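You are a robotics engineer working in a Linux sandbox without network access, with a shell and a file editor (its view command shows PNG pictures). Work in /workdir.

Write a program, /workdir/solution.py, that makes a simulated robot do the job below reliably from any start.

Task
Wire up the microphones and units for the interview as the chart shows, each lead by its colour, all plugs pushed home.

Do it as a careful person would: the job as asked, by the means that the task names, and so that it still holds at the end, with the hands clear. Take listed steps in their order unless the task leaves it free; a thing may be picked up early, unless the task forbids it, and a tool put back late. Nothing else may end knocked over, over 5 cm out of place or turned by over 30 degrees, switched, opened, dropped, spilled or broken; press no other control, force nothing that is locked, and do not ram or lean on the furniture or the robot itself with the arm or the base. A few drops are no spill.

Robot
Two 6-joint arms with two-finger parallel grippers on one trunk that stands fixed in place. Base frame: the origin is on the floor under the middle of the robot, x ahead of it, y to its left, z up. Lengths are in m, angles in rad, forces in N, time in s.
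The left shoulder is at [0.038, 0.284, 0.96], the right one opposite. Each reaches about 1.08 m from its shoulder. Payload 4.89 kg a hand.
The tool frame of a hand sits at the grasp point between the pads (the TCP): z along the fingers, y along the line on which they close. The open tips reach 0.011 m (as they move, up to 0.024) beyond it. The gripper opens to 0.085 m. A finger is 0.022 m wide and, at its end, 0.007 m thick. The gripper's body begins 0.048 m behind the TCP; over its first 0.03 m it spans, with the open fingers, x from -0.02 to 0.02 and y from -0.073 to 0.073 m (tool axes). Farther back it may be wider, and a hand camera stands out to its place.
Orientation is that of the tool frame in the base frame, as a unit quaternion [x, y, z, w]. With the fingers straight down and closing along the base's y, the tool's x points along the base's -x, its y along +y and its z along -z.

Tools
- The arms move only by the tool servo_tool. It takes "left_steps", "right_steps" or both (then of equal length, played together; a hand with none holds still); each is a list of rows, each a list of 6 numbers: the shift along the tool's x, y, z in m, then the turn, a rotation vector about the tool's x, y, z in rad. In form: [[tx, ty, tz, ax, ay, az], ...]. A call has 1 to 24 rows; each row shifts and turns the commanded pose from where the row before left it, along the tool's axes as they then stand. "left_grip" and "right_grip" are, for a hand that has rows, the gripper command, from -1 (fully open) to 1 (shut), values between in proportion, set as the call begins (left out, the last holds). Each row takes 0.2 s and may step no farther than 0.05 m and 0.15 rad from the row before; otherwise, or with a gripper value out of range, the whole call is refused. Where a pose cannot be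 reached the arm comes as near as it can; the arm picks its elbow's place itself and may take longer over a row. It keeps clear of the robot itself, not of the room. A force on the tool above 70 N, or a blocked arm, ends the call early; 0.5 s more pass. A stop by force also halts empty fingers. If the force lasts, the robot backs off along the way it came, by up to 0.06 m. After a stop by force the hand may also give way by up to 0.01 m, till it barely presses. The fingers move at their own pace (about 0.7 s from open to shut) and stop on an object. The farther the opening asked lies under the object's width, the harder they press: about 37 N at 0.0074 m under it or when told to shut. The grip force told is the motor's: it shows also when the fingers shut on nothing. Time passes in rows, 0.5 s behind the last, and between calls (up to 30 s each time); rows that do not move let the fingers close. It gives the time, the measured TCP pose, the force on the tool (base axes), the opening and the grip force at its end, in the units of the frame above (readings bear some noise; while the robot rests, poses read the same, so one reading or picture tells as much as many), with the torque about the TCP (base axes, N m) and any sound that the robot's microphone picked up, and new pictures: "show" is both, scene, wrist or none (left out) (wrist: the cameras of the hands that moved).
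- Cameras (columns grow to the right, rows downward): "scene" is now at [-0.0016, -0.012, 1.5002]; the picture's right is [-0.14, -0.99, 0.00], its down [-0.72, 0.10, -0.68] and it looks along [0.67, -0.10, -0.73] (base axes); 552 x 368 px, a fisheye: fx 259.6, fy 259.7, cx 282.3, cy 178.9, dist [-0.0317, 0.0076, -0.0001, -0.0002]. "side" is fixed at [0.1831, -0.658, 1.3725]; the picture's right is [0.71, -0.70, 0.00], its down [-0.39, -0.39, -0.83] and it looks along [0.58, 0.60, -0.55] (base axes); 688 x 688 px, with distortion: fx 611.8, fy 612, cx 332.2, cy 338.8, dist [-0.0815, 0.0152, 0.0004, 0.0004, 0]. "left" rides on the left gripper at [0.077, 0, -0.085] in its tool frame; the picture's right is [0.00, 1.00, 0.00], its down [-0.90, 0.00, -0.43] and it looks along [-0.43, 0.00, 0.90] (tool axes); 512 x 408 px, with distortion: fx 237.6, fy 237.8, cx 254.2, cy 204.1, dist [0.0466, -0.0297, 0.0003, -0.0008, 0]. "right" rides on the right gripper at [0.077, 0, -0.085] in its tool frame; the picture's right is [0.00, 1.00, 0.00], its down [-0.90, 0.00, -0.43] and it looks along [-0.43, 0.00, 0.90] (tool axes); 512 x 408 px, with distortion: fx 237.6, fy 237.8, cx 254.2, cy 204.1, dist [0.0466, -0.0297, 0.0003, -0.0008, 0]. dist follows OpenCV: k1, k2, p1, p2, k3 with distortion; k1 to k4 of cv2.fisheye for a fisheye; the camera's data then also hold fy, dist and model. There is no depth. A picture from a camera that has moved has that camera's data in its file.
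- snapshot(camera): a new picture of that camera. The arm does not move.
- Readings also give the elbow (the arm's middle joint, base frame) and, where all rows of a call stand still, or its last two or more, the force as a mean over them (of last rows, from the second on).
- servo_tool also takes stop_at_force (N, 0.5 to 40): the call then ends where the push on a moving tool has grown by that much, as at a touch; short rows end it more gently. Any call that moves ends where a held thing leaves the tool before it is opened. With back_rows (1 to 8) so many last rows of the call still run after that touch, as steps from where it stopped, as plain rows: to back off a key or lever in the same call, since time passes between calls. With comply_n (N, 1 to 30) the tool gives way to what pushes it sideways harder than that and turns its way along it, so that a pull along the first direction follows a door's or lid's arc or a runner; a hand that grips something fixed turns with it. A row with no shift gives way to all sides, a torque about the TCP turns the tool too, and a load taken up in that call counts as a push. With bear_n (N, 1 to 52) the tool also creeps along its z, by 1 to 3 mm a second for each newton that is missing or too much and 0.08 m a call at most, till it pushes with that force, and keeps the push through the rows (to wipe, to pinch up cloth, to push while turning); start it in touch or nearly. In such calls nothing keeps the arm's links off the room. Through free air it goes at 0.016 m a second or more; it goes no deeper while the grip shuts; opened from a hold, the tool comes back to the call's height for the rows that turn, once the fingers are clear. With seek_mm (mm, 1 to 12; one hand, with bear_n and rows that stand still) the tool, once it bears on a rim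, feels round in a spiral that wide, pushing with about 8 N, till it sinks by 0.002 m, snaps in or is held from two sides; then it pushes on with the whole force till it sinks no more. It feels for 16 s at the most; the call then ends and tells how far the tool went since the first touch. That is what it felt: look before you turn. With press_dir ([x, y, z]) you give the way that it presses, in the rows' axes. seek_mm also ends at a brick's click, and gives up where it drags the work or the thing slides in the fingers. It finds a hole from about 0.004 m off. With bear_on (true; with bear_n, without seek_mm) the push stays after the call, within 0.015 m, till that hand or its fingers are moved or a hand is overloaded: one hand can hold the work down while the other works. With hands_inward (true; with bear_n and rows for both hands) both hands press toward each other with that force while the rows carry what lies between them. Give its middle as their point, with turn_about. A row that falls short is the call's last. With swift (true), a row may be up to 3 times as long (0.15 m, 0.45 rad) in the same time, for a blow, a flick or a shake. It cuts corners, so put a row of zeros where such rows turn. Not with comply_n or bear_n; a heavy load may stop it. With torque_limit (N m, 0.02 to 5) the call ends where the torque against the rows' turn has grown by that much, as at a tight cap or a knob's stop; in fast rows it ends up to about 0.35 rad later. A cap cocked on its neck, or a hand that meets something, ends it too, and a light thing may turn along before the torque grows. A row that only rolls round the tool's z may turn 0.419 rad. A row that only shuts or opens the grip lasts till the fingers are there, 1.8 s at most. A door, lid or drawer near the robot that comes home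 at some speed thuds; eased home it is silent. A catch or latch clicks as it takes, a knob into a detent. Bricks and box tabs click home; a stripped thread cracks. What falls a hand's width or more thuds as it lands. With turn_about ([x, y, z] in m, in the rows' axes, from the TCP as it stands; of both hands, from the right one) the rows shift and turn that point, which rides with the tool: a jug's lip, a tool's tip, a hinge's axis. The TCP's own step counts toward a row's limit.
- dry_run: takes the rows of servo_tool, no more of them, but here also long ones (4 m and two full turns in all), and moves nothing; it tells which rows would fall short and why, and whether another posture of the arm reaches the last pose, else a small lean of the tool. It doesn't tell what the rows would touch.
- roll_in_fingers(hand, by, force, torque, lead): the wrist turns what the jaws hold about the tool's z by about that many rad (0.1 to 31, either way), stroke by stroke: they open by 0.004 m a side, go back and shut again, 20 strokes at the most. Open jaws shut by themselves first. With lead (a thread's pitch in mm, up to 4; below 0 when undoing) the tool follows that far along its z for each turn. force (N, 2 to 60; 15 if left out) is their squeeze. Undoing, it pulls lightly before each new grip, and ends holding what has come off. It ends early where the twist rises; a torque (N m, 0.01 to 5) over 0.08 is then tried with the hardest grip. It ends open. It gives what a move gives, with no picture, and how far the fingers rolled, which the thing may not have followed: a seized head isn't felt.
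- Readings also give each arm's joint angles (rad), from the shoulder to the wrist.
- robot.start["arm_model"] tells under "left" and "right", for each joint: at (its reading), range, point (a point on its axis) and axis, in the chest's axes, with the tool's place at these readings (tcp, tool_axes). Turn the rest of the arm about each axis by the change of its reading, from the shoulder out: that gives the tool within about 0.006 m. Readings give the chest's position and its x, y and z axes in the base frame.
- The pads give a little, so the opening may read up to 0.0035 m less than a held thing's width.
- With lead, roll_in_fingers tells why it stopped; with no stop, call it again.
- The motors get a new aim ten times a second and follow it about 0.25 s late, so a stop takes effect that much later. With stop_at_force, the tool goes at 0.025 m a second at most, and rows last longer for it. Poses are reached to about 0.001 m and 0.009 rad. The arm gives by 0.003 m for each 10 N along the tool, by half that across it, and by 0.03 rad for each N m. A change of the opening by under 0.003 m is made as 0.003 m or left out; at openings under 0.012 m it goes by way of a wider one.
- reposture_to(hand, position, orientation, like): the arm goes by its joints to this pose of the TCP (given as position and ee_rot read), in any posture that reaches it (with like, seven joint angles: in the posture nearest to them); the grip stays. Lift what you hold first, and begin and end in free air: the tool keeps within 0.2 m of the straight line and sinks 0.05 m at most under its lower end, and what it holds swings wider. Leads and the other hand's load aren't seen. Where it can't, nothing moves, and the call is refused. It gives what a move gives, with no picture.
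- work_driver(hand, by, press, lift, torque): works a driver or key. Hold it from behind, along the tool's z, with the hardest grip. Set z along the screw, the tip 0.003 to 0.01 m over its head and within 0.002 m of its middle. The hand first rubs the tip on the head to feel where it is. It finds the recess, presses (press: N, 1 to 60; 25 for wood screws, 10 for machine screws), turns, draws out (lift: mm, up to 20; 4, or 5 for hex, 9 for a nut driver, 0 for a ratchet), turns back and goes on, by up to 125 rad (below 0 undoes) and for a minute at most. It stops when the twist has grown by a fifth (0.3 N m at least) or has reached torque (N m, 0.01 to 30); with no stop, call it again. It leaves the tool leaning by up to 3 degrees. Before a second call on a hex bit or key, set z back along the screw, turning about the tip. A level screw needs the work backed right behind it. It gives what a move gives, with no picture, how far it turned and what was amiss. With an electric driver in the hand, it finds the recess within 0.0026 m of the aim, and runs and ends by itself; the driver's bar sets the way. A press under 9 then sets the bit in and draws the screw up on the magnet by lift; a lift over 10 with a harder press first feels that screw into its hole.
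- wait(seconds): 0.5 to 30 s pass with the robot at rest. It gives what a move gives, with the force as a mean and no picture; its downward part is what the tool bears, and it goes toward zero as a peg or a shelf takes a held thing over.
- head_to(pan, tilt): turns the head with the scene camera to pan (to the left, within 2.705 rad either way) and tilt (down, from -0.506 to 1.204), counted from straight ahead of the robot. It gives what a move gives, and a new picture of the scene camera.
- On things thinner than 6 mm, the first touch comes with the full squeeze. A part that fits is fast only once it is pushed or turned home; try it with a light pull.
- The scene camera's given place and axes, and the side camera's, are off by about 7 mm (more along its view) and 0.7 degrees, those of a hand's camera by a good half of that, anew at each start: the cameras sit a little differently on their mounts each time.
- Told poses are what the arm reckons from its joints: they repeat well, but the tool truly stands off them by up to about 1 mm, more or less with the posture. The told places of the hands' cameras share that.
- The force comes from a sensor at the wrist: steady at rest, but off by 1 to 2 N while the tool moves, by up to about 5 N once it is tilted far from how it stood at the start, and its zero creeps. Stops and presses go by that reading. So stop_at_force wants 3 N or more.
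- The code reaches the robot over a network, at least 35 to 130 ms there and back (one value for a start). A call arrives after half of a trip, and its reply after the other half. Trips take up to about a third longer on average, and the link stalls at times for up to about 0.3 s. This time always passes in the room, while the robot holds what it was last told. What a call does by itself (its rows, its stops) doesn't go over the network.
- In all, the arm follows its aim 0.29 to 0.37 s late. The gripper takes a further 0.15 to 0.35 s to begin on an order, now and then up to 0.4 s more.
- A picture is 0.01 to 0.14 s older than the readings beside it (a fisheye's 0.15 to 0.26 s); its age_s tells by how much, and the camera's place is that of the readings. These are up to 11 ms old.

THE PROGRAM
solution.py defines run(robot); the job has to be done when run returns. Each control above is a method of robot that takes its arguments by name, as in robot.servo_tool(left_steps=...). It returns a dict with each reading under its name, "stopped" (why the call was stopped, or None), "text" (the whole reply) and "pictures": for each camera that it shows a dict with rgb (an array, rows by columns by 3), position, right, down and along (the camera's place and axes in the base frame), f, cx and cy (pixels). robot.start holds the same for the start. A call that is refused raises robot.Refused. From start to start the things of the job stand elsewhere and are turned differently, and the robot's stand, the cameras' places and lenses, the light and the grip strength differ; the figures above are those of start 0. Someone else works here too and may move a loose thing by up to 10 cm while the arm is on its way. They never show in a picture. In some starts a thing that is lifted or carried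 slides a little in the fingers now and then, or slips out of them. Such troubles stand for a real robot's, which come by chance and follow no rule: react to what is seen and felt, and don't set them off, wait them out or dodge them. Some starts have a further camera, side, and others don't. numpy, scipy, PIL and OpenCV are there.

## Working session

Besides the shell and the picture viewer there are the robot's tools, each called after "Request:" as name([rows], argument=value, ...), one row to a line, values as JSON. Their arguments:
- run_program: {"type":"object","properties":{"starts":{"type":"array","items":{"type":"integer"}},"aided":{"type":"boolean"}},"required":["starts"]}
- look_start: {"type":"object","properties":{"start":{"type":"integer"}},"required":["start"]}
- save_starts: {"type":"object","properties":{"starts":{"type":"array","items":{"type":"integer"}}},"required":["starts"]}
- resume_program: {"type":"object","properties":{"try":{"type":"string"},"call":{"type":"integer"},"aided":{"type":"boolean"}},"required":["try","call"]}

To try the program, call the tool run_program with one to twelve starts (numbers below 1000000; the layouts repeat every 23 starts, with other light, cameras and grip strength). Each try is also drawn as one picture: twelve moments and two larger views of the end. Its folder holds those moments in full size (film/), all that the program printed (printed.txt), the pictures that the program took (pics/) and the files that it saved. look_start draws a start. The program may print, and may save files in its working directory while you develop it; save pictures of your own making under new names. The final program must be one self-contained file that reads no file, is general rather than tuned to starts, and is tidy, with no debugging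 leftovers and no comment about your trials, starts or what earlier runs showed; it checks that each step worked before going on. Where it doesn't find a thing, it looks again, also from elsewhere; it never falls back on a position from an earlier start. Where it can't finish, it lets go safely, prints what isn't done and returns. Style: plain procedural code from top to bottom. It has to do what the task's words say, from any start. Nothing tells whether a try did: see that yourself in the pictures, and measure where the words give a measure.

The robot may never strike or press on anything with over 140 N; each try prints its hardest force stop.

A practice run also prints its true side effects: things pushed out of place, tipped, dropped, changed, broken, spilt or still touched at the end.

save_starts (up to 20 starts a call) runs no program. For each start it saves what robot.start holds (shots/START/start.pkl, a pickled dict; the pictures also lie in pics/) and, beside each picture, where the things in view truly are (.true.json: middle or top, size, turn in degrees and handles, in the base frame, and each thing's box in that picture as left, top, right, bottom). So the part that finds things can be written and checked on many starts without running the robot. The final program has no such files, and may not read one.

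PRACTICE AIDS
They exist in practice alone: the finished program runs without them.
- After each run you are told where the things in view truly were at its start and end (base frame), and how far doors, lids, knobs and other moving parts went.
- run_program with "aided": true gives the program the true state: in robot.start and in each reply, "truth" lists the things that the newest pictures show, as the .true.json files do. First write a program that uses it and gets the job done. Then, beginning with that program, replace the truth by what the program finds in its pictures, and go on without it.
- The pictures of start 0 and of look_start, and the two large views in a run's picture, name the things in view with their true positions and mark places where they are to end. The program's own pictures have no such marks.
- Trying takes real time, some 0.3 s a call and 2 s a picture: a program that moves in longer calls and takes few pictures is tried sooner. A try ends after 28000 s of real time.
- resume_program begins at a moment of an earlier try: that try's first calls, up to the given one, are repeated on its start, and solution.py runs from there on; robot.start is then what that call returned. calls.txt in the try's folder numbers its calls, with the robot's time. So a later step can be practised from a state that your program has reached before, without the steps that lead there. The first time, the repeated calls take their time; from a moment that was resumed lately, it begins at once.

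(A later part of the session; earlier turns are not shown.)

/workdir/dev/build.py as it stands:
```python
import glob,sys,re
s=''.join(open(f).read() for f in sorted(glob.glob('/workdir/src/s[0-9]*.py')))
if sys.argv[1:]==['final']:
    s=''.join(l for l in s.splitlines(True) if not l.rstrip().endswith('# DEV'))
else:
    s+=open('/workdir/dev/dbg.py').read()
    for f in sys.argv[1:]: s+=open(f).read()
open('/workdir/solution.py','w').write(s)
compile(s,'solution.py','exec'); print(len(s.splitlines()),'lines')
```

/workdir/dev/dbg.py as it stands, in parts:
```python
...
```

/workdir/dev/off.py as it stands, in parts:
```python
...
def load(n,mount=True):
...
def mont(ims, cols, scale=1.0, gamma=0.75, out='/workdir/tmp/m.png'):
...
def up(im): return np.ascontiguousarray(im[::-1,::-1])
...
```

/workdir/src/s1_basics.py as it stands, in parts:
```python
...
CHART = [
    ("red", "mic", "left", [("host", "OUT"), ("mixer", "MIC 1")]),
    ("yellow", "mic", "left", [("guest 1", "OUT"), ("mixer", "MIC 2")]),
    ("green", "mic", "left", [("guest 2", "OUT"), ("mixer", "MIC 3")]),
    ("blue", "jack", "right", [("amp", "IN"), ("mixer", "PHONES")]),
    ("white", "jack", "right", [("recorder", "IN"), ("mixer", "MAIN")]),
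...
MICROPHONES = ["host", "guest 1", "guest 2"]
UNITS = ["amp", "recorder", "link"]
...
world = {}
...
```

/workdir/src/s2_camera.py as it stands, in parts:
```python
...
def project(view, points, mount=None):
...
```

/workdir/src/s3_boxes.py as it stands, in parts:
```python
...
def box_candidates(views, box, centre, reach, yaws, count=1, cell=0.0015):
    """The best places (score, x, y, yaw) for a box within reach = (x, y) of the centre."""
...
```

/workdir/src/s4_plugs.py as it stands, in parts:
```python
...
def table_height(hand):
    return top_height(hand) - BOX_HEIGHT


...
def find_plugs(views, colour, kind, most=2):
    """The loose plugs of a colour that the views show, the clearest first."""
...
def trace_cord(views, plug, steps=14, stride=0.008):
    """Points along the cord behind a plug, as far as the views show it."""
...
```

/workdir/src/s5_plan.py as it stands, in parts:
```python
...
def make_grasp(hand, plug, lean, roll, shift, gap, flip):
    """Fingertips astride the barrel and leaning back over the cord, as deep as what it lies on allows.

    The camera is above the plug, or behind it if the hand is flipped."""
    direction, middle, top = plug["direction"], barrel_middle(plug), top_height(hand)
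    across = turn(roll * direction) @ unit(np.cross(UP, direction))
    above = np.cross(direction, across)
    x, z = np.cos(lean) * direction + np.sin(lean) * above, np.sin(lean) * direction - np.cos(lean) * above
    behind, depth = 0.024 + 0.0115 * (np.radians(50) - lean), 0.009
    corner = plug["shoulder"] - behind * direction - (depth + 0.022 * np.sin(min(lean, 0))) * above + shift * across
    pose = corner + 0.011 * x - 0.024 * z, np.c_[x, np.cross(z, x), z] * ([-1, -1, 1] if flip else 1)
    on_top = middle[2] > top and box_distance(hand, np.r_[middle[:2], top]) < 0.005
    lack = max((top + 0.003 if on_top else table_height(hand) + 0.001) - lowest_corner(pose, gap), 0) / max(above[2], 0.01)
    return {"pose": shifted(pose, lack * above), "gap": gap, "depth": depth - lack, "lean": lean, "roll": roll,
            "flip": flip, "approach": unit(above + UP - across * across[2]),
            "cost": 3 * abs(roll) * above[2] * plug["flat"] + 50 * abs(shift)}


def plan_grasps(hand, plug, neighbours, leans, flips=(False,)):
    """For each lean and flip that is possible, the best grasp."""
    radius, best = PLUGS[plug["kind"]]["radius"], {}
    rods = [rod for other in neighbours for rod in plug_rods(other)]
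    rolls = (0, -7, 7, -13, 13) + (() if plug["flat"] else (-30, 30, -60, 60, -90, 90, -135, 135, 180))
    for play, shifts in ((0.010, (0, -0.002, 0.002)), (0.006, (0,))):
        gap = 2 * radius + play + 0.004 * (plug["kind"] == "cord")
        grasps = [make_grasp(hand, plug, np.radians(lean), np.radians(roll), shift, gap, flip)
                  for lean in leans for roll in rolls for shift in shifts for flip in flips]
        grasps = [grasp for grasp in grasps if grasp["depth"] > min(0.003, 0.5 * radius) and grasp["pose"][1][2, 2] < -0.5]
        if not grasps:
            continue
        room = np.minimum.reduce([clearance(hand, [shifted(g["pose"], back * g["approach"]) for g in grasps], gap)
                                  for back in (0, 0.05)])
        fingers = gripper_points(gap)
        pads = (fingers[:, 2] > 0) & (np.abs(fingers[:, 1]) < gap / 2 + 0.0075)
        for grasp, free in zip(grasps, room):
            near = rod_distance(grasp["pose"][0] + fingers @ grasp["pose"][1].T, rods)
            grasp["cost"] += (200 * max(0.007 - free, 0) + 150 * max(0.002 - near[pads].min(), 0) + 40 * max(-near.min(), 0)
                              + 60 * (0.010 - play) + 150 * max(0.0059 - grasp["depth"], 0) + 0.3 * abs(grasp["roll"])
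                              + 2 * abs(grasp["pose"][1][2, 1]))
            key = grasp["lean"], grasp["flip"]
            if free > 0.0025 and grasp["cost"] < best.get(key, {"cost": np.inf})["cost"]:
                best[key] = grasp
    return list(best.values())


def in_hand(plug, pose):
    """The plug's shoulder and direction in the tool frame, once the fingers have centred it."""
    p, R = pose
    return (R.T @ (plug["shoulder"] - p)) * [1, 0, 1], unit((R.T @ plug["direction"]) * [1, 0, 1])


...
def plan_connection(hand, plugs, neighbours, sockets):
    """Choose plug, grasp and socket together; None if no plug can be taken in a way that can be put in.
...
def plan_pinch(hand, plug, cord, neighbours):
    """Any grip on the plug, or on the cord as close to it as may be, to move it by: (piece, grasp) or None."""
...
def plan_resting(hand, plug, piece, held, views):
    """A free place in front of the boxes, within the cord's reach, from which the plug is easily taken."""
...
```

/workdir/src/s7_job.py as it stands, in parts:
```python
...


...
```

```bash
        offset = plug["shoulder"] - socket_point(hand, socket)
        off_axis = np.linalg.norm(offset - plug["direction"] * (offset @ plug["direction"]))
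        if plug["direction"][2] < -0.94 and off_axis < 0.004 and offset[2] < PLUGS[plug["kind"]]["nose"] - 0.002:
            return socket
    return None


def loose_neighbours(hand, views, colour):
    return [plug for other, kind, its_hand, sockets in CHART
            if other != colour and its_hand == hand and not world["seated"].issuperset(sockets)
            for plug in find_plugs(views, other, kind)]


def connect(colour, kind, hand, sockets):
    """Put both plugs of one lead in; one that lies badly is first laid somewhere better."""
    doubts = []
    for _ in range(12):
        empty = [socket for socket in sockets if socket not in world["seated"]]
        if not empty:
            return
        note("---", colour, empty)  # DEV
        plugs, views = look_for_plugs(hand, colour, kind, len(empty))
        note("plugs", [show(plug) for plug in plugs])  # DEV
        if not plugs:
            return
        world["last seen"][colour] = np.mean([barrel_middle(plug) for plug in plugs], 0)
        neighbours = loose_neighbours(hand, views, colour)
        plan = plan_connection(hand, plugs, neighbours, empty)
        chosen = plan["plug"] if plan else min(plugs, key=lambda plug: misses_near(barrel_middle(plug)) + plug["shoulder"][0])
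        neighbours += [plug for plug in plugs if plug is not chosen]
        plug, close_views = look_closely(hand, chosen)
        if plug is None:
            world["misses"].append(barrel_middle(chosen))
            continue
        socket = standing_in(hand, plug, empty)
        if socket:
            point = socket_point(hand, socket)
            plan = plan_plugging(hand, kind, (np.array([0.012, 0, 0.036]), unit([1, 0, 1])), socket)
            world["snapped"] = False
            if plan and press_home(hand, kind, point + felt_offset(hand) * UP, plan[1], (plug["shoulder"] - point)[2]):
                world["seated"].add(socket)
            continue
        dump(hand=hand, plug=plug, neighbours=neighbours, empty=empty, views=views + close_views)  # DEV
        plan = plan_connection(hand, [plug], neighbours, empty)
        if plan:
            note("plan", plan["socket"], show(plan["grasp"]), round(plan["cost"], 2))  # DEV
            held = take(hand, plug, plan["grasp"])
            if held is not None:
                held = put_in(hand, plug, held, plan["socket"], plan["socket"] in doubts)
            if held is not None:
                put_down(hand, plug, plug, held, views)
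                find_box_again(hand, plan["socket"][0])
                doubts.append(plan["socket"])
            continue
        pinch = plan_pinch(hand, plug, trace_cord(views + close_views, plug), neighbours)
        note("PINCH", pinch and (show(pinch[0]), show(pinch[1])))  # DEV
        if pinch is None:
            return
        held = take(hand, *pinch)
        if held is not None:
            put_down(hand, plug, pinch[0], held, views)


def run(robot):
    world.clear()
    world.update({"robot": robot, "reading": robot.start, "random": np.random.default_rng(0), "mount": {}, "top": {},
                  "table colour": {}, "boxes": {}, "seated": set(), "last seen": {}, "misses": [], "snapped": False,
                  "touches": {hand: [] for hand in SIDE}})
    world["aim"] = {hand: measured_pose(hand) for hand in SIDE}
    if not find_mixer():
        print("Not done: the mixer was not found, so nothing is wired.")
        return
    for hand in SIDE:
        if calibrate_hand(hand) and find_boxes(hand):
            for colour, kind, its_hand, sockets in CHART:
                if its_hand == hand:
                    connect(colour, kind, hand, sockets)
        park(hand)
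    for colour, _, _, sockets in CHART:
        for box, label in sockets:
            if (box, label) not in world["seated"]:
                print(f"Not done: the {colour} lead is not in {box} {label}.")
E
cat > dev/dbg.py <<'E'


# ---- practice-only logging ----
import pickle as _pk, time as _tm, traceback as _tb
np.set_printoptions(precision=4, suppress=True, linewidth=250, legacy="1.25")
_LOG = []; _NOTES = []; _DUMPS = []
def note(*a):
    _NOTES.append('[%d %.0fs] ' % (len(_LOG) - 1, world['reading']['time']) + ' '.join(str(x) for x in a).replace('array', ''))
def show(d):
    if 'pose' in d:
        return 'lean %.0f roll %.0f depth %.1f gap %.1f%s cost %.2f' % (np.degrees(d['lean']), np.degrees(d['roll']), d['depth'] * 1000, d['gap'] * 1000, ' flip' * d['flip'], d['cost'])
    return '%s %s yaw %.0f dip %.0f %s %.2f' % (d['kind'], np.round(d['shoulder'], 3), np.degrees(yaw_of(d['direction'])), -np.degrees(np.arcsin(d['direction'][2])), 'flat' if d['flat'] else 'AIR', d.get('score', 0))
_make_view = make_view
def make_view(hand, picture):
    v = _make_view(hand, picture); v['call'] = len(_LOG) - 1
    return v
def dump(views, **kw):
    w = {k: v for k, v in world.items() if k not in ('robot', 'reading')}
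    _DUMPS.append(_pk.loads(_pk.dumps(dict(kw, world=w, call=len(_LOG) - 1, views=[v['call'] for v in views]))))
def _strip(r):
    r = dict(r); r['pictures'] = {k: {a: b for a, b in v.items() if a != 'rgb'} for k, v in r.get('pictures', {}).items()}
    return r
class _Proxy:
    def __init__(self, robot):
        self._r = robot; self.start = robot.start; self.Refused = robot.Refused
        _LOG.append(('start', {}, _strip(robot.start)))
    def __getattr__(self, name):
        def f(**kw):
            r = getattr(self._r, name)(**kw)
            _LOG.append((name, dict(kw), _strip(r)))
            if r.get('heard') and r['heard'] != 'snap': note('HEARD', r['heard'])
            return r
        return f
_run = run
def run(robot):
    try:
        _run(_Proxy(robot))
    except Exception:
        note(_tb.format_exc()); print(_tb.format_exc()[-600:])
    finally:
        print('CPU %.0f END %.0f seated %d' % (_tm.process_time(), world['reading']['time'], len(world['seated'])),
              {k: sum(k in l for l in _NOTES) for k in ('---', 'PINCH', 'cone', 'SHORT', 'box again', 'HEARD')})
        if not globals().get('REPLAY'):
            _pk.dump(_LOG, open('log.pkl', 'wb')); _pk.dump(_DUMPS, open('dumps.pkl', 'wb'))
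            open('notes.txt', 'w').write('\n'.join(_NOTES) + '\n')
E
sed -i 's/^def note(\*a): print(\*a)/def note(*a): print(*a)\nexec(open("\/workdir\/dev\/dbg.py").read().split("def show")[1].split("_make_view = ")[0].join(["def show",""]))/; s/.seated.:{},/"seated":set(),"misses":[],"touches":{"left":[],"right":[]},/' dev/off.py
python3 dev/build.py && python3 -m pyflakes solution.py 2>&1 | head
```

```text
1492 lines
python3.13: No module named pyflakes
```

```bash
cd /workdir && python3 - <<'E'
p='src/s5_plan.py'; s=open(p).read()
s=s.replace('''"cost": 3 * abs(roll) * above[2] * plug["flat"] + 50 * abs(shift)}''','''"cost": 50 * abs(shift) + 0.3 * abs(roll) + 2 * abs(across[2])}''')
s=s.replace('''+ 150 * max(0.0059 - grasp["depth"], 0) + 0.3 * abs(grasp["roll"])
                              + 2 * abs(grasp["pose"][1][2, 1]))''','''+ 150 * max(min(0.0058, radius) - grasp["depth"], 0))''')
open(p,'w').write(s)
E
cat > dev/k1.py <<'E'
exec(open('/workdir/dev/off.py').read())
ims=[]
for n in map(int,sys.argv[1:]):
    L,V=load(n); world['seated']=set(); 
    if n==int(sys.argv[1]): print(world.keys(), list(world['boxes']))
    for hand,views in (('left',[V[0],V[2],V[4]]),('right',[V[1],V[3],V[5]])):
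      for colour,kind,h,sockets in CHART:
        if h!=hand or colour not in ('red','blue'): continue
        t=time.time(); plugs=find_plugs(views,colour,kind); nb=loose_neighbours(hand,views,colour)
        plan=plan_connection(hand,plugs,nb,sockets); print(n,colour,[show(p) for p in plugs],'%.1fs'%(time.time()-t))
        print('   plan',plan and (show(plan['plug']),plan['socket'],show(plan['grasp']),round(plan['cost'],2)))
        plug=max(plugs,key=lambda p:p['shoulder'][0]); t=time.time(); cord=trace_cord(views,plug)
        pinch=plan_pinch(hand,plug,cord,nb+[p for p in plugs if p is not plug]); print('   pinch',len(cord),pinch and (show(pinch[0]),show(pinch[1])),'%.1fs'%(time.time()-t))
        if pinch: t=time.time(); r=plan_resting(hand,plug,pinch[0],in_hand(pinch[0],pinch[1]['pose']),views); print('   %.1fs'%(time.time()-t), np.round(cord[:,2]-table_height(hand),3))
        v=views[1]; im=v['rgb'].copy()
        for q in project(v,cord): cv2.circle(im,tuple(np.round(q).astype(int)),1,(0,255,255),-1)
        if r: cv2.circle(im,tuple(np.round(project(v,r[1])).astype(int)),4,(255,0,255),-1)
        ims.append(up(im))
mont(ims,3,0.85)
E
python3 dev/k1.py 20 1 16
```

```text
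dict_keys(['mount', 'table colour', 'top', 'boxes', 'seated', 'misses', 'touches', 'random', 'reading']) ['mixer']Traceback (most recent call last):
  File "/workdir/dev/k1.py", line 10, in <module>
    plan=plan_connection(hand,plugs,nb,sockets); print(n,colour,[show(p) for p in plugs],'%.1fs'%(time.time()-t))
  File "/workdir/src/s5_plan.py", line 200, in plan_connection
    pluggings[key] = plan_plugging(hand, plug["kind"], in_hand(plug, grasp["pose"]), socket)
                     ~~~~~~~~~~~~~^^^^^^^^^^^^^^^^^^^^^^^^^^^^^^^^^^^^^^^^^^^^^^^^^^^^^^^^^^
  File "/workdir/src/s5_plan.py", line 169, in plan_plugging
    yaws, point = np.radians(np.arange(-90, 91, 15)), socket_point(hand, socket)
                                                      ~~~~~~~~~~~~^^^^^^^^^^^^^^
  File "/workdir/src/s4_plugs.py", line 130, in socket_point
    return on_box(world["boxes"][box], SOCKETS[box][label], top_height(hand))
                  ~~~~~~~~~~~~~~^^^^^
KeyError: 'host'
```

```bash
cd /workdir && python3 - <<'E'
p='dev/k1.py'; s=open(p).read()
s=s.replace("    if n==int(sys.argv[1]): print(world.keys(), list(world['boxes']))\n",'''    x,y,_=world['boxes']['mixer']; yaws=np.radians(np.arange(-48,49,6))
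    f=box_candidates([V[0],V[2],V[4],V[12]],'host',np.array([x+.08,y+.33]),(0.18,0.19),yaws,count=3)
    for b,q in zip(MICROPHONES,sorted(f,key=lambda f:f[2])): world['boxes'][b]=q[1:]
    for b in UNITS: world['boxes'][b]=box_candidates([V[1],V[3],V[5],V[7]],b,np.array([x+.08,y-.33]),(0.18,0.19),yaws)[0][1:]
''')
open(p,'w').write(s)
E
python3 dev/k1.py 20 1 16
```

```text
20 red ['mic [0.824 0.081 0.75 ] yaw -90 dip 0 flat 1.09', 'mic [0.785 0.081 0.75 ] yaw -90 dip 0 flat 1.08'] 4.5s
   plan ('mic [0.824 0.081 0.75 ] yaw -90 dip 0 flat 1.09', ('host', 'OUT'), 'lean 45 roll 13 depth 4.0 gap 29.4 cost 1.17', np.float64(1.49))
   pinch 15 ('cord [0.824 0.129 0.753] yaw -90 dip -12 AIR 0.00', 'lean 0 roll 0 depth 4.4 gap 18.5 flip cost 0.00') 2.0s
resting [0.689 0.149 0.75 ] 270 0.48
   0.2s [0.01  0.009 0.009 0.008 0.006 0.004 0.004 0.002 0.002 0.002 0.002 0.002 0.002 0.002 0.002]
20 blue ['jack [ 0.809 -0.281  0.748] yaw 100 dip -0 flat 1.01', 'jack [ 0.844 -0.293  0.75 ] yaw 69 dip -6 AIR 1.03'] 5.4s
   plan ('jack [ 0.809 -0.281  0.748] yaw 100 dip -0 flat 1.01', ('amp', 'IN'), 'lean 45 roll -7 depth 3.9 gap 23.8 cost 0.69', np.float64(2.55))
   pinch 15 ('cord [ 0.819 -0.339  0.742] yaw 94 dip 16 AIR 0.00', 'lean -20 roll -7 depth 2.7 gap 18.5 flip cost 0.41') 3.9s
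resting [ 0.704 -0.379  0.748] 90 0.57
   0.2s [0.005 0.002 0.002 0.004 0.007 0.009 0.009 0.009 0.007 0.005 0.003 0.002 0.002 0.002 0.002]
1 red ['mic [0.786 0.198 0.749] yaw -92 dip 0 flat 1.10', 'mic [0.825 0.197 0.749] yaw -92 dip 0 flat 1.09'] 4.4s
   plan ('mic [0.786 0.198 0.749] yaw -92 dip 0 flat 1.10', ('host', 'OUT'), 'lean 45 roll 0 depth 9.0 gap 29.4 cost 0.00', np.float64(1.82))
   pinch 15 ('mic [0.825 0.197 0.749] yaw -92 dip 0 flat 1.09', 'lean 0 roll 7 depth 6.6 gap 29.4 cost 0.98') 2.6s
resting [0.68  0.157 0.749] 270 0.53
   0.2s [0.01  0.009 0.008 0.007 0.006 0.005 0.004 0.003 0.002 0.002 0.002 0.002 0.002 0.002 0.002]
1 blue ['jack [ 0.837 -0.199  0.747] yaw 95 dip -0 flat 1.03', 'jack [ 0.804 -0.202  0.747] yaw 95 dip -0 flat 1.01'] 5.3s
   plan ('jack [ 0.837 -0.199  0.747] yaw 95 dip -0 flat 1.03', ('amp', 'IN'), 'lean 31 roll -7 depth 3.9 gap 23.8 cost 1.00', np.float64(1.92))
   pinch 10 ('jack [ 0.837 -0.199  0.747] yaw 95 dip -0 flat 1.03', 'lean 0 roll -7 depth 4.0 gap 23.8 cost 0.56') 2.2s
resting [ 0.725 -0.139  0.747] 90 0.49
   0.2s [0.007 0.011 0.017 0.025 0.032 0.039 0.046 0.054 0.061 0.067]
16 red ['mic [0.786 0.13  0.748] yaw -90 dip 0 flat 1.09', 'mic [0.824 0.13  0.748] yaw -90 dip 0 flat 1.08'] 4.3s
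   plan ('mic [0.824 0.13  0.748] yaw -90 dip 0 flat 1.08', ('host', 'OUT'), 'lean 45 roll 7 depth 6.6 gap 29.4 cost 1.17', np.float64(1.49))
   pinch 15 ('mic [0.824 0.13  0.748] yaw -90 dip 0 flat 1.08', 'lean 0 roll 7 depth 6.8 gap 29.4 flip cost 0.28') 1.0s
resting [0.691 0.07  0.748] 270 0.67
   0.2s [0.01  0.01  0.009 0.007 0.006 0.004 0.002 0.002 0.002 0.002 0.003 0.002 0.002 0.002 0.003]
16 blue ['jack [ 0.833 -0.249  0.748] yaw 120 dip -0 flat 0.96', 'jack [ 0.803 -0.266  0.748] yaw 119 dip -0 flat 0.96'] 5.2s
   plan ('jack [ 0.803 -0.266  0.748] yaw 119 dip -0 flat 0.96', ('amp', 'IN'), 'lean 31 roll 0 depth 6.2 gap 23.8 cost 0.00', np.float64(2.42))
   pinch 14 ('jack [ 0.833 -0.249  0.748] yaw 120 dip -0 flat 0.96', 'lean -20 roll 0 depth 6.2 gap 23.8 cost 0.13') 0.9s
resting [ 0.691 -0.329  0.748] 90 0.71
   0.2s [0.007 0.007 0.007 0.006 0.004 0.002 0.002 0.002 0.002 0.002 0.002 0.002 0.002 0.002]
```

View /workdir/tmp/m.png

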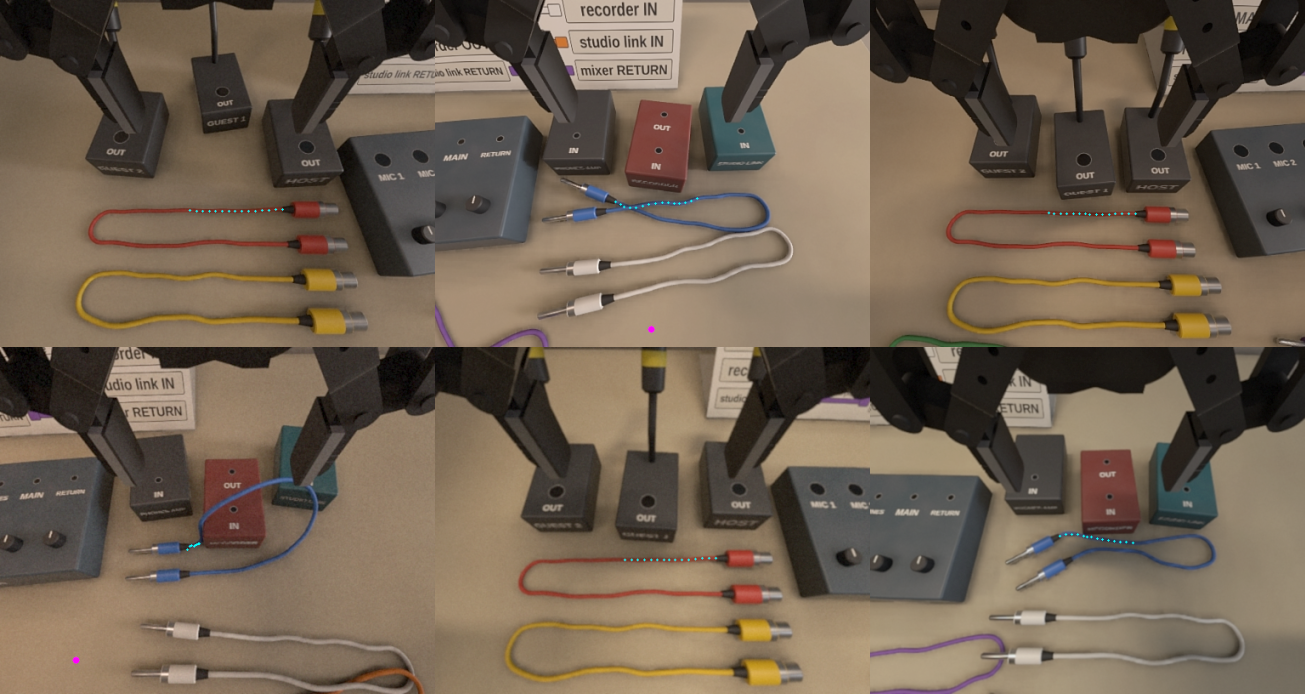

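```bash
cd /workdir && python3 dev/build.py && wc -l solution.py src/*.py && cat src/s1_basics.py
```

```text
1491 lines
  1491 solution.py
   205 src/s1_basics.py
    95 src/s2_camera.py
   169 src/s3_boxes.py
   265 src/s4_plugs.py
   297 src/s5_plan.py
   133 src/s6_look.py
   282 src/s7_job.py
  2937 total
"""Wire up the interview set: seven leads, fourteen plugs, one plug at a time."""
import cv2
import numpy as np
from scipy.optimize import least_squares
from scipy.spatial.transform import Rotation

# The wiring chart: colour, kind of plug, working hand and the two sockets (box, label).
CHART = [
    ("red", "mic", "left", [("host", "OUT"), ("mixer", "MIC 1")]),
    ("yellow", "mic", "left", [("guest 1", "OUT"), ("mixer", "MIC 2")]),
    ("green", "mic", "left", [("guest 2", "OUT"), ("mixer", "MIC 3")]),
    ("blue", "jack", "right", [("amp", "IN"), ("mixer", "PHONES")]),
    ("white", "jack", "right", [("recorder", "IN"), ("mixer", "MAIN")]),
    ("orange", "jack", "right", [("link", "IN"), ("recorder", "OUT")]),
    ("purple", "jack", "right", [("mixer", "RETURN"), ("link", "RETURN")]),
]

# A plug is told by its shoulder (where barrel meets nose) and its direction (toward the tip).
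# A stretch of cord that is to be pinched is told in the same way, as a very thin plug.
PLUGS = {
    "mic": {"radius": 0.0097, "barrel": 0.0338, "nose": 0.0148, "nose_radius": 0.0078},
    "jack": {"radius": 0.0069, "barrel": 0.0328, "nose": 0.0288, "nose_radius": 0.0028},
    "cord": {"radius": 0.00225, "barrel": 0.03, "nose": 0.01, "nose_radius": 0.00225},
}
RING, CONE = 0.007, 0.0117  # lengths of the metal ring at the barrel's front and of the black cone behind it
MIDDLE = 0.020  # from the shoulder back to the middle of the coloured part
GRIP = 0.022  # from the shoulder back to where the pads bear
CORD_RADIUS = PLUGS["cord"]["radius"]

# Boxes in their own frame: x toward the back, y to the left, from the middle of the top.
BOX_HEIGHT = 0.044
MIXER_LABELS = ["MIC 1", "MIC 2", "MIC 3", "PHONES", "MAIN", "RETURN"]
MIXER_SOCKETS = {label: (0.0415, 0.110 - 0.044 * i) for i, label in enumerate(MIXER_LABELS)}
MIXER_KNOBS = [(x - 0.080, y) for x, y in MIXER_SOCKETS.values()]
FRONT, REAR = (-0.021, 0.0), (0.033, 0.0)
SOCKETS = {
    "mixer": MIXER_SOCKETS,
    "host": {"OUT": FRONT},
    "guest 1": {"OUT": FRONT},
    "guest 2": {"OUT": FRONT},
    "amp": {"IN": FRONT},
    "recorder": {"IN": FRONT, "OUT": REAR},
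    "link": {"IN": FRONT, "RETURN": REAR},
}
MICROPHONES = ["host", "guest 1", "guest 2"]
UNITS = ["amp", "recorder", "link"]

SIDE = {"left": 1, "right": -1}
OTHER = {"left": "right", "right": "left"}
UP = np.array([0.0, 0.0, 1.0])
CAMERA_AT = np.array([0.077, 0.0, -0.085])
CAMERA_LOOKS = np.array([-0.43, 0.0, 0.903])
WIDE_OPEN = 0.085

# What is known during the job; run() fills it.
world = {}


# ---------------------------------------------------------------- geometry

def unit(v):
    v = np.asarray(v, float)
    return v / np.maximum(np.linalg.norm(v, axis=-1, keepdims=True), 1e-9)


def turn(vector):
    return Rotation.from_rotvec(vector).as_matrix()


def angle_between(R0, R1):
    return float(np.arccos(np.clip((np.trace(R0.T @ R1) - 1) / 2, -1, 1)))


def wrap(angle):
    return (angle + np.pi) % (2 * np.pi) - np.pi


def heading(yaw, dip=0.0):
    """The unit vector that points along yaw and downward by dip."""
    return np.stack([np.cos(yaw) * np.cos(dip), np.sin(yaw) * np.cos(dip), -np.sin(dip) + 0 * yaw], -1)


def yaw_of(vector):
    return np.arctan2(vector[..., 1], vector[..., 0])


def tool(yaw=0.0, pitch=0.0):
    """Fingers down and camera toward the robot, then leant forward by pitch and turned by yaw."""
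    return turn([0, 0, yaw]) @ turn([0, -pitch, 0]) @ np.diag([-1.0, 1.0, -1.0])


def half_size(box):
    return np.array([0.073, 0.132] if box == "mixer" else [0.054, 0.033])


def on_box(place, local, z):
    """The base-frame point of a spot on a box that stands at place = (x, y, yaw)."""
    x, y, yaw = place
    local = np.asarray(local, float)
    c, s = np.cos(yaw), np.sin(yaw)
    return np.stack([x + c * local[..., 0] - s * local[..., 1],
                     y + s * local[..., 0] + c * local[..., 1],
                     np.full(local.shape[:-1], z)], -1)


def block(xs, ys, zs):
    return np.array([[x, y, z] for x in xs for y in ys for z in zs], float)


def gripper_pieces(gap):
    """The hand as convex pieces (their eight corners in the tool frame), fingers first."""
    g = gap / 2
    dz = np.sqrt(0.0575 ** 2 - (g - 0.0057) ** 2) - 0.0575
    finger = [
        block((-0.011, 0.011), (g, g + 0.007), (dz - 0.013, dz + 0.024)),
        block((-0.007, 0.007), (g + 0.007, g + 0.013), (dz - 0.020, dz + 0.017)),
        block((-0.0135, 0.0135), (g + 0.002, g + 0.032), (dz - 0.033, dz - 0.018)),
    ]
    for half, near, far in ((0.0135, (g + 0.026, dz - 0.027), (0.059, -0.075)),
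                            (0.0195, (g + 0.0075, dz - 0.014), (0.0132, -0.0775))):
        finger.append(np.array([[x, y + w, z] for x in (-half, half) for w in (-0.007, 0.007)
                                for y, z in (near, far)]))
    camera = [(0.0625, -0.096), (0.090, -0.083), (0.072, -0.117), (0.100, -0.105)]
    return finger + [piece * [1, -1, 1] for piece in finger] + [
        block((-0.02, 0.02), (-0.043, 0.043), (-0.10, -0.048)),
        block((-0.053, -0.032), (-0.019, 0.019), (-0.122, -0.083)),
        block((0.037, 0.07), (-0.018, 0.018), (-0.124, -0.108)),
        np.array([[x, y, z] for x, z in camera for y in (-0.018, 0.018)]),
    ]


def arm_joints(hand, p, R):
    """Joint angles for tool poses (arrays of them), the wrist's points, and which poses are reached."""
    if hand == "left":
        p, R = p * [1, -1, 1], R * np.outer([1, -1, 1], [1, -1, 1])
    z = R[..., 2]
    outer = p - 0.242 * z - [0.06, -0.42, 0.96]
    reach = np.maximum(np.hypot(outer[..., 0], outer[..., 1]), 0.135)
    q1 = np.arctan2(outer[..., 1], outer[..., 0]) - np.arcsin(0.134 / reach)
    radial = np.stack([np.cos(q1), np.sin(q1), 0 * q1], -1)
    normal = np.cross(UP, radial)
    q6 = np.arccos(np.clip((z * normal).sum(-1), -1, 1))
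    phi = np.arctan2((z * radial).sum(-1), z[..., 2]) % (2 * np.pi) - np.pi / 2
    link = np.sin(phi)[..., None] * radial + np.cos(phi)[..., None] * UP
    inner = outer - 0.1 * link
    far, high = (inner * radial).sum(-1), inner[..., 2]
    cosine = (far ** 2 + high ** 2 - 0.425 ** 2 - 0.392 ** 2) / (2 * 0.425 * 0.392)
    q4 = np.arccos(np.clip(cosine, -1, 1))
    q2 = np.arctan2(far, high) - np.arctan2(0.392 * np.sin(q4), 0.425 + 0.392 * np.cos(q4))
    q5 = q2 + q4 - phi + np.pi / 2
    q7 = np.arctan2((link * R[..., 1]).sum(-1), -(link * R[..., 0]).sum(-1))
    reached = (q4 > 0.3) & (q4 < 2.7) & (np.abs(q7) < 2.93) & (np.abs(q6 - np.pi / 2) < 1.2)
    wrist = np.stack([outer, inner, inner - 0.134 * normal], -2) + [0.06, -0.42, 0.96]
    if hand == "left":
        wrist = wrist * [1, -1, 1]
    return np.stack([q1, q2, q4, q5, q6, q7], -1), wrist, reached


# ---------------------------------------------------------------- motion

def measured_pose(hand):
    reading = world["reading"]
    return (np.array(reading[hand + "_position"], float),
            Rotation.from_quat(reading[hand + "_ee_rot"]).as_matrix())


def finger_gap(hand):
    return world["reading"][hand + "_finger_gap"]


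def rows_between(start, end, step, twist):
    (p0, R0), (p1, R1) = start, end
    w = Rotation.from_matrix(R0.T @ R1).as_rotvec()
    n = int(max(1, np.ceil(np.linalg.norm(p1 - p0) / step), np.ceil(np.linalg.norm(w) / twist)))
    return [[float(v) for v in np.r_[(R0 @ turn(w * i / n)).T @ (p1 - p0), w] / n] for i in range(n)]


def move(hand, poses, gap=None, step=0.045, rest=0, picture=False):
    """Lead one hand through the poses; False if it was stopped or fell short. A snap that is heard is noted."""
    rows, options = [], {}
    for pose in poses:
        rows += rows_between(world["aim"][hand], pose, step, 0.14)
        world["aim"][hand] = pose
    rows += [[0.0] * 6] * max(rest, 2 * picture, not rows)
    if gap is not None:
        options[hand + "_grip"] = float(np.clip(1 - 2 * gap / WIDE_OPEN, -1, 1))
    for first in range(0, len(rows), 24):
        options[hand + "_steps"] = rows[first:first + 24]
        if picture and first + 24 >= len(rows):
            options["show"] = "wrist"
        reply = world["reading"] = world["robot"].servo_tool(**options)
        world["snapped"] |= "snap" in reply["text"]
        astray = np.linalg.norm(measured_pose(hand)[0] - world["aim"][hand][0]) > 0.008 and "show" in options
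        if reply["stopped"] or "short by" in reply["text"] or astray:
            note("FELL SHORT", astray, reply["text"].split("head pan")[1].split("\n")[1:])  # DEV
            world["aim"][hand] = measured_pose(hand)
            return False
    return True


def camera_pose(target, distance, yaw=0.0, pitch=0.0):
    """The tool pose whose camera looks at the target from that distance."""
    R = tool(yaw, pitch)
    return np.asarray(target, float) - R @ (CAMERA_AT + distance * CAMERA_LOOKS), R
```

```bash
cd /workdir && cat src/s7_job.py
```

```text
# ---------------------------------------------------------------- handling a plug

def force(hand):
    return np.array(world["reading"][hand + "_force"], float)


def holds(hand, kind):
    if kind == "cord":
        return finger_gap(hand) > 0.0005
    return abs(finger_gap(hand) - 2 * PLUGS[kind]["radius"]) < 0.002


def felt_offset(hand):
    """How much higher than the camera says the fingertips have found the table."""
    return float(np.median(world["touches"][hand])) if world["touches"][hand] else 0.0


def feel_for_table(hand, pose, gap):
    """Lower the fingertips till they touch: how far above the seen table that is, or None without a touch."""
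    free, above = force(hand)[2], lowest_corner(pose, gap) - table_height(hand)
    for beyond in (0.002, 0.0035, 0.005):
        if not move(hand, [raised(pose, felt_offset(hand) - above - beyond)], step=0.008, rest=2):
            return None
        if force(hand)[2] - free > 2.2:
            return lowest_corner(measured_pose(hand), gap) - table_height(hand)
    return None


def take(hand, piece, grasp):
    """Grip a plug or a stretch of cord and lift it a little: how it sits in the tool frame, or None."""
    kind, gap, offset = piece["kind"], grasp["gap"], felt_offset(hand)
    pose, approach = grasp["pose"], grasp["approach"]
    ready = (move(hand, route(hand, shifted(pose, 0.05 * approach), max(gap, finger_gap(hand))), gap)
             and move(hand, [shifted(pose, 0.015 * approach)], step=0.015, rest=2))
    if ready and lowest_corner(pose, gap) < table_height(hand) + 0.003:
        touch = feel_for_table(hand, pose, gap)
        note("touch", touch and round(touch * 1000, 1), force(hand))  # DEV
        if touch is not None and touch < offset + (0.0015 if world["touches"][hand] else 0.003):
            world["touches"][hand].append(touch)
            offset = touch
        elif touch is not None:
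            ready = grasp["depth"] - (touch - offset) > 0.002
            pose = raised(pose, touch - offset)
    if ready and move(hand, [raised(pose, offset)], step=0.008, rest=1):
        held = in_hand({**piece, "shoulder": piece["shoulder"] + offset * UP}, measured_pose(hand))
        move(hand, [], 0.0)
        move(hand, [], rest=2)
        note("grip", finger_gap(hand), force(hand))  # DEV
        if holds(hand, kind) and move(hand, [shifted(pose, 0.03 * approach)], step=0.015) and holds(hand, kind):
            return held
    world["misses"].append(barrel_middle(piece))
    move(hand, [], gap)
    move(hand, [shifted(world["aim"][hand], 0.05 * approach)], step=0.025)
    return None


def held_points(piece, held):
    shoulder, direction = held
    return shoulder + np.outer(np.linspace(-0.02, PLUGS[piece["kind"]]["nose"], 5), direction)


def put_down(hand, plug, piece, held, views):
    """Lay the plug on a free part of the table, whether it is held by its barrel or by its cord."""
    resting = plan_resting(hand, plug, piece, held, views)
    if resting is None:
        resting = resting_pose(hand, piece["kind"], held, piece["shoulder"], yaw_of(piece["direction"])), piece["shoulder"]
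    pose, world["last seen"][plug["colour"]] = resting
    hanging = min(piece.get("ahead", 0.0), 0.09)
    over = shifted(pose, (0.04 + hanging / 2) * UP + hanging / 2 * pose[1] @ held[1])
    if finger_gap(hand) > 0.0005:
        if (move(hand, [raised(world["aim"][hand], hanging / 2)], step=0.02)
                and move(hand, route(hand, over, finger_gap(hand), held_points(piece, held)), step=0.025)):
            move(hand, [raised(pose, felt_offset(hand))], step=0.012, rest=1)
    move(hand, [], release_gap(piece["kind"]) + 0.004)
    move(hand, [raised(world["aim"][hand], 0.06)], step=0.02)


def shoulder_height(hand, held):
    """How far the held plug's shoulder is above the top of the boxes."""
    p, R = measured_pose(hand)
    return (p + R @ held[0])[2] - top_height(hand) - felt_offset(hand)


def line_up(hand, plug, held, socket, yaw):
    """Hold the plug upright over the socket and look at both: (how it is held, the socket's point or None)."""
    kind, point = plug["kind"], socket_point(hand, socket)
    for _ in range(2):
        views = []
        for height in (0.048, 0.022):
            pose = plugging_pose(held, point + (PLUGS[kind]["nose"] + height) * UP, yaw)
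            views.append(look(hand, pose, extra=held_points(plug, held)))
            if not holds(hand, kind):
                return None, None
        before, held = held, measure_held(views, kind, held)
        if held is None:
            return None, None
        if held[1] @ before[1] > np.cos(0.12):
            break
    found, clearness = max((locate_socket(view, socket) for view in views), key=lambda result: result[1])
    note("socket", socket, "yaw", round(np.degrees(yaw)), None if found is None else np.round((found - point) * 1000, 1), round(clearness, 2))  # DEV
    return held, found if clearness > 0.45 else None


def find_hole(hand, kind, held, point, yaw):
    """Feel with the tip till it sinks in; a miss is put down to a tilt in the pads. How it is then held, or None."""
    nose = PLUGS[kind]["nose"]
    for forward, sideways in ((0, 0), (-1, 0), (1, 0), (0, 1), (0, -1), (-2, 0), (2, 0)):
        guess = moved_in_hand(held, (0, 0, 0.0022 * forward / (GRIP + nose), 0.002 * sideways))
        entry = plugging_pose(guess, point + nose * UP, yaw)
        if not (move(hand, [raised(entry, 0.004)], step=0.012)
                and move(hand, [raised(entry, -0.006 if kind == "jack" else -0.009)], step=0.003, rest=1)):
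            break
        note("try", forward, sideways, "depth", round((nose - shoulder_height(hand, guess)) * 1000, 1), force(hand))  # DEV
        if shoulder_height(hand, guess) < nose - 0.0025:
            return guess
        move(hand, [raised(entry, 0.004)], step=0.012)
    move(hand, [raised(world["aim"][hand], 0.02)], step=0.012)
    return None


def push(hand, held, point, yaw, presses):
    """Push down by aiming so far below where the plug is, till it snaps or slides too far; then ease off."""
    home = plugging_pose(held, point, yaw)
    for press, forward in presses:
        aim = shifted(home, (shoulder_height(hand, held) - press) * UP + forward * heading(yaw))
        pushed = move(hand, [aim], step=0.004, rest=1)
        note("push", round(press * 1000), "height", round(shoulder_height(hand, held) * 1000, 1), force(hand), world["snapped"])  # DEV
        if world["snapped"] or not pushed or shoulder_height(hand, held) < -0.004:
            break
    height = shoulder_height(hand, held)
    move(hand, [raised(home, height)], step=0.01, rest=2)
    return height


def let_go(hand, kind):
    move(hand, [], release_gap(kind))
    move(hand, [backed_off(world["aim"][hand], 0.06)], step=0.02)


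def press_home(hand, kind, point, yaw, height):
    """Shut the fingertips round the cone of a plug that stands in its socket and press on the barrel's back."""
    pitch = np.pi / 4
    R, barrel = tool(yaw, pitch), PLUGS[kind]["barrel"]
    held = np.array([0.011, 0, 0.024]) - barrel * R[2], -R[2]
    pose = plugging_pose(held, point + (height + 0.003) * UP, yaw)
    if np.linalg.norm(world["aim"][hand][0] - pose[0]) > 0.05:
        move(hand, route(hand, backed_off(pose, 0.05), WIDE_OPEN), release_gap(kind))
    move(hand, [pose], step=0.012, rest=1)
    move(hand, [], 0.0)
    move(hand, [], rest=2, picture=True)  # DEV
    note("cone", finger_gap(hand), force(hand))  # DEV
    presses = [(0.015, 0), (0.020, 0), (0.022, 0.002), (0.022, -0.002), (0.028, 0), (0.028, 0.003), (0.028, -0.003), (0.034, 0)]
    height = push(hand, held, point, yaw, presses)
    let_go(hand, kind)
    return world["snapped"] or abs(height) < 0.001


def put_in(hand, plug, held, socket, trusted):
    """Carry the plug over the socket, find the hole and push it home. If it is still held after all: how."""
    kind, tried = plug["kind"], []
    for _ in range(3):
        plan = plan_plugging(hand, kind, held, socket, tried)
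        if plan is None:
            break
        yaw = plan[1]
        tried.append(yaw)
        seen, point = line_up(hand, plug, held, socket, yaw)
        if seen is None or not holds(hand, kind):
            break
        held = seen
        if point is None and not trusted:
            continue
        point = socket_point(hand, socket) if point is None else point
        lag = world["aim"][hand][0] + world["aim"][hand][1] @ held[0] - measured_pose(hand)[0] - measured_pose(hand)[1] @ held[0]
        point = point + lag + felt_offset(hand) * UP
        world["snapped"] = False
        entered = find_hole(hand, kind, held, point, yaw)
        if entered is None:
            continue
        presses = [(press, 0) for press in (0.012, 0.013, 0.015, 0.018, 0.021)]
        if globals().get("WEAK"): presses = presses[:1] if kind == "jack" else [(0.007, 0)]  # DEV
        height = push(hand, entered, point, yaw, presses)
        if world["snapped"]:
            let_go(hand, kind)
        else:
            slid = measure_held([look(hand, world["aim"][hand])], kind, entered)
            height = max(shoulder_height(hand, slid) if slid else height + 0.005, 0)
            move(hand, [], release_gap(kind))
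            world["snapped"] = press_home(hand, kind, point, yaw, height)
        if world["snapped"]:
            world["seated"].add(socket)
        return None
    return held


def standing_in(hand, plug, sockets):
    """The socket in which a plug stands, not yet home; or None."""
    for socket in sockets:
        offset = plug["shoulder"] - socket_point(hand, socket)
        off_axis = np.linalg.norm(offset - plug["direction"] * (offset @ plug["direction"]))
        if plug["direction"][2] < -0.94 and off_axis < 0.004 and offset[2] < PLUGS[plug["kind"]]["nose"] - 0.002:
            return socket
    return None


def loose_neighbours(hand, views, colour):
    return [plug for other, kind, its_hand, sockets in CHART
            if other != colour and its_hand == hand and not world["seated"].issuperset(sockets)
            for plug in find_plugs(views, other, kind)]


def connect(colour, kind, hand, sockets):
    """Put both plugs of one lead in; one that lies badly is first laid somewhere better."""
    doubts = []
    for _ in range(12):
        empty = [socket for socket in sockets if socket not in world["seated"]]
        if not empty:
            return
        note("---", colour, empty)  # DEV
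        plugs, views = look_for_plugs(hand, colour, kind, len(empty))
        note("plugs", [show(plug) for plug in plugs])  # DEV
        if not plugs:
            return
        world["last seen"][colour] = np.mean([barrel_middle(plug) for plug in plugs], 0)
        neighbours = loose_neighbours(hand, views, colour)
        plan = plan_connection(hand, plugs, neighbours, empty)
        chosen = plan["plug"] if plan else min(plugs, key=lambda plug: misses_near(barrel_middle(plug)) + plug["shoulder"][0])
        neighbours += [plug for plug in plugs if plug is not chosen]
        plug, close_views = look_closely(hand, chosen)
        if plug is None:
            world["misses"].append(barrel_middle(chosen))
            continue
        socket = standing_in(hand, plug, empty)
        if socket:
            point = socket_point(hand, socket)
            plan = plan_plugging(hand, kind, (np.array([0.012, 0, 0.036]), unit([1, 0, 1])), socket)
            world["snapped"] = False
            if plan and press_home(hand, kind, point + felt_offset(hand) * UP, plan[1], (plug["shoulder"] - point)[2]):
                world["seated"].add(socket)
            continue
        dump(hand=hand, plug=plug, neighbours=neighbours, empty=empty, views=views + close_views)  # DEV
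        plan = plan_connection(hand, [plug], neighbours, empty)
        if plan:
            note("plan", plan["socket"], show(plan["grasp"]), round(plan["cost"], 2))  # DEV
            held = take(hand, plug, plan["grasp"])
            if held is not None:
                held = put_in(hand, plug, held, plan["socket"], plan["socket"] in doubts)
            if held is not None:
                put_down(hand, plug, plug, held, views)
                find_box_again(hand, plan["socket"][0])
                doubts.append(plan["socket"])
            continue
        pinch = plan_pinch(hand, plug, trace_cord(views + close_views, plug), neighbours)
        note("PINCH", pinch and (show(pinch[0]), show(pinch[1])))  # DEV
        if pinch is None:
            return
        held = take(hand, *pinch)
        if held is not None:
            put_down(hand, plug, pinch[0], held, views)


def run(robot):
    world.clear()
    world.update({"robot": robot, "reading": robot.start, "random": np.random.default_rng(0), "mount": {}, "top": {},
                  "table colour": {}, "boxes": {}, "seated": set(), "last seen": {}, "misses": [], "snapped": False,
                  "touches": {hand: [] for hand in SIDE}})
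    world["aim"] = {hand: measured_pose(hand) for hand in SIDE}
    if not find_mixer():
        print("Not done: the mixer was not found, so nothing is wired.")
        return
    for hand in SIDE:
        if calibrate_hand(hand) and find_boxes(hand):
            for colour, kind, its_hand, sockets in CHART:
                if its_hand == hand:
                    connect(colour, kind, hand, sockets)
        park(hand)
    for colour, _, _, sockets in CHART:
        for box, label in sockets:
            if (box, label) not in world["seated"]:
                print(f"Not done: the {colour} lead is not in {box} {label}.")
```

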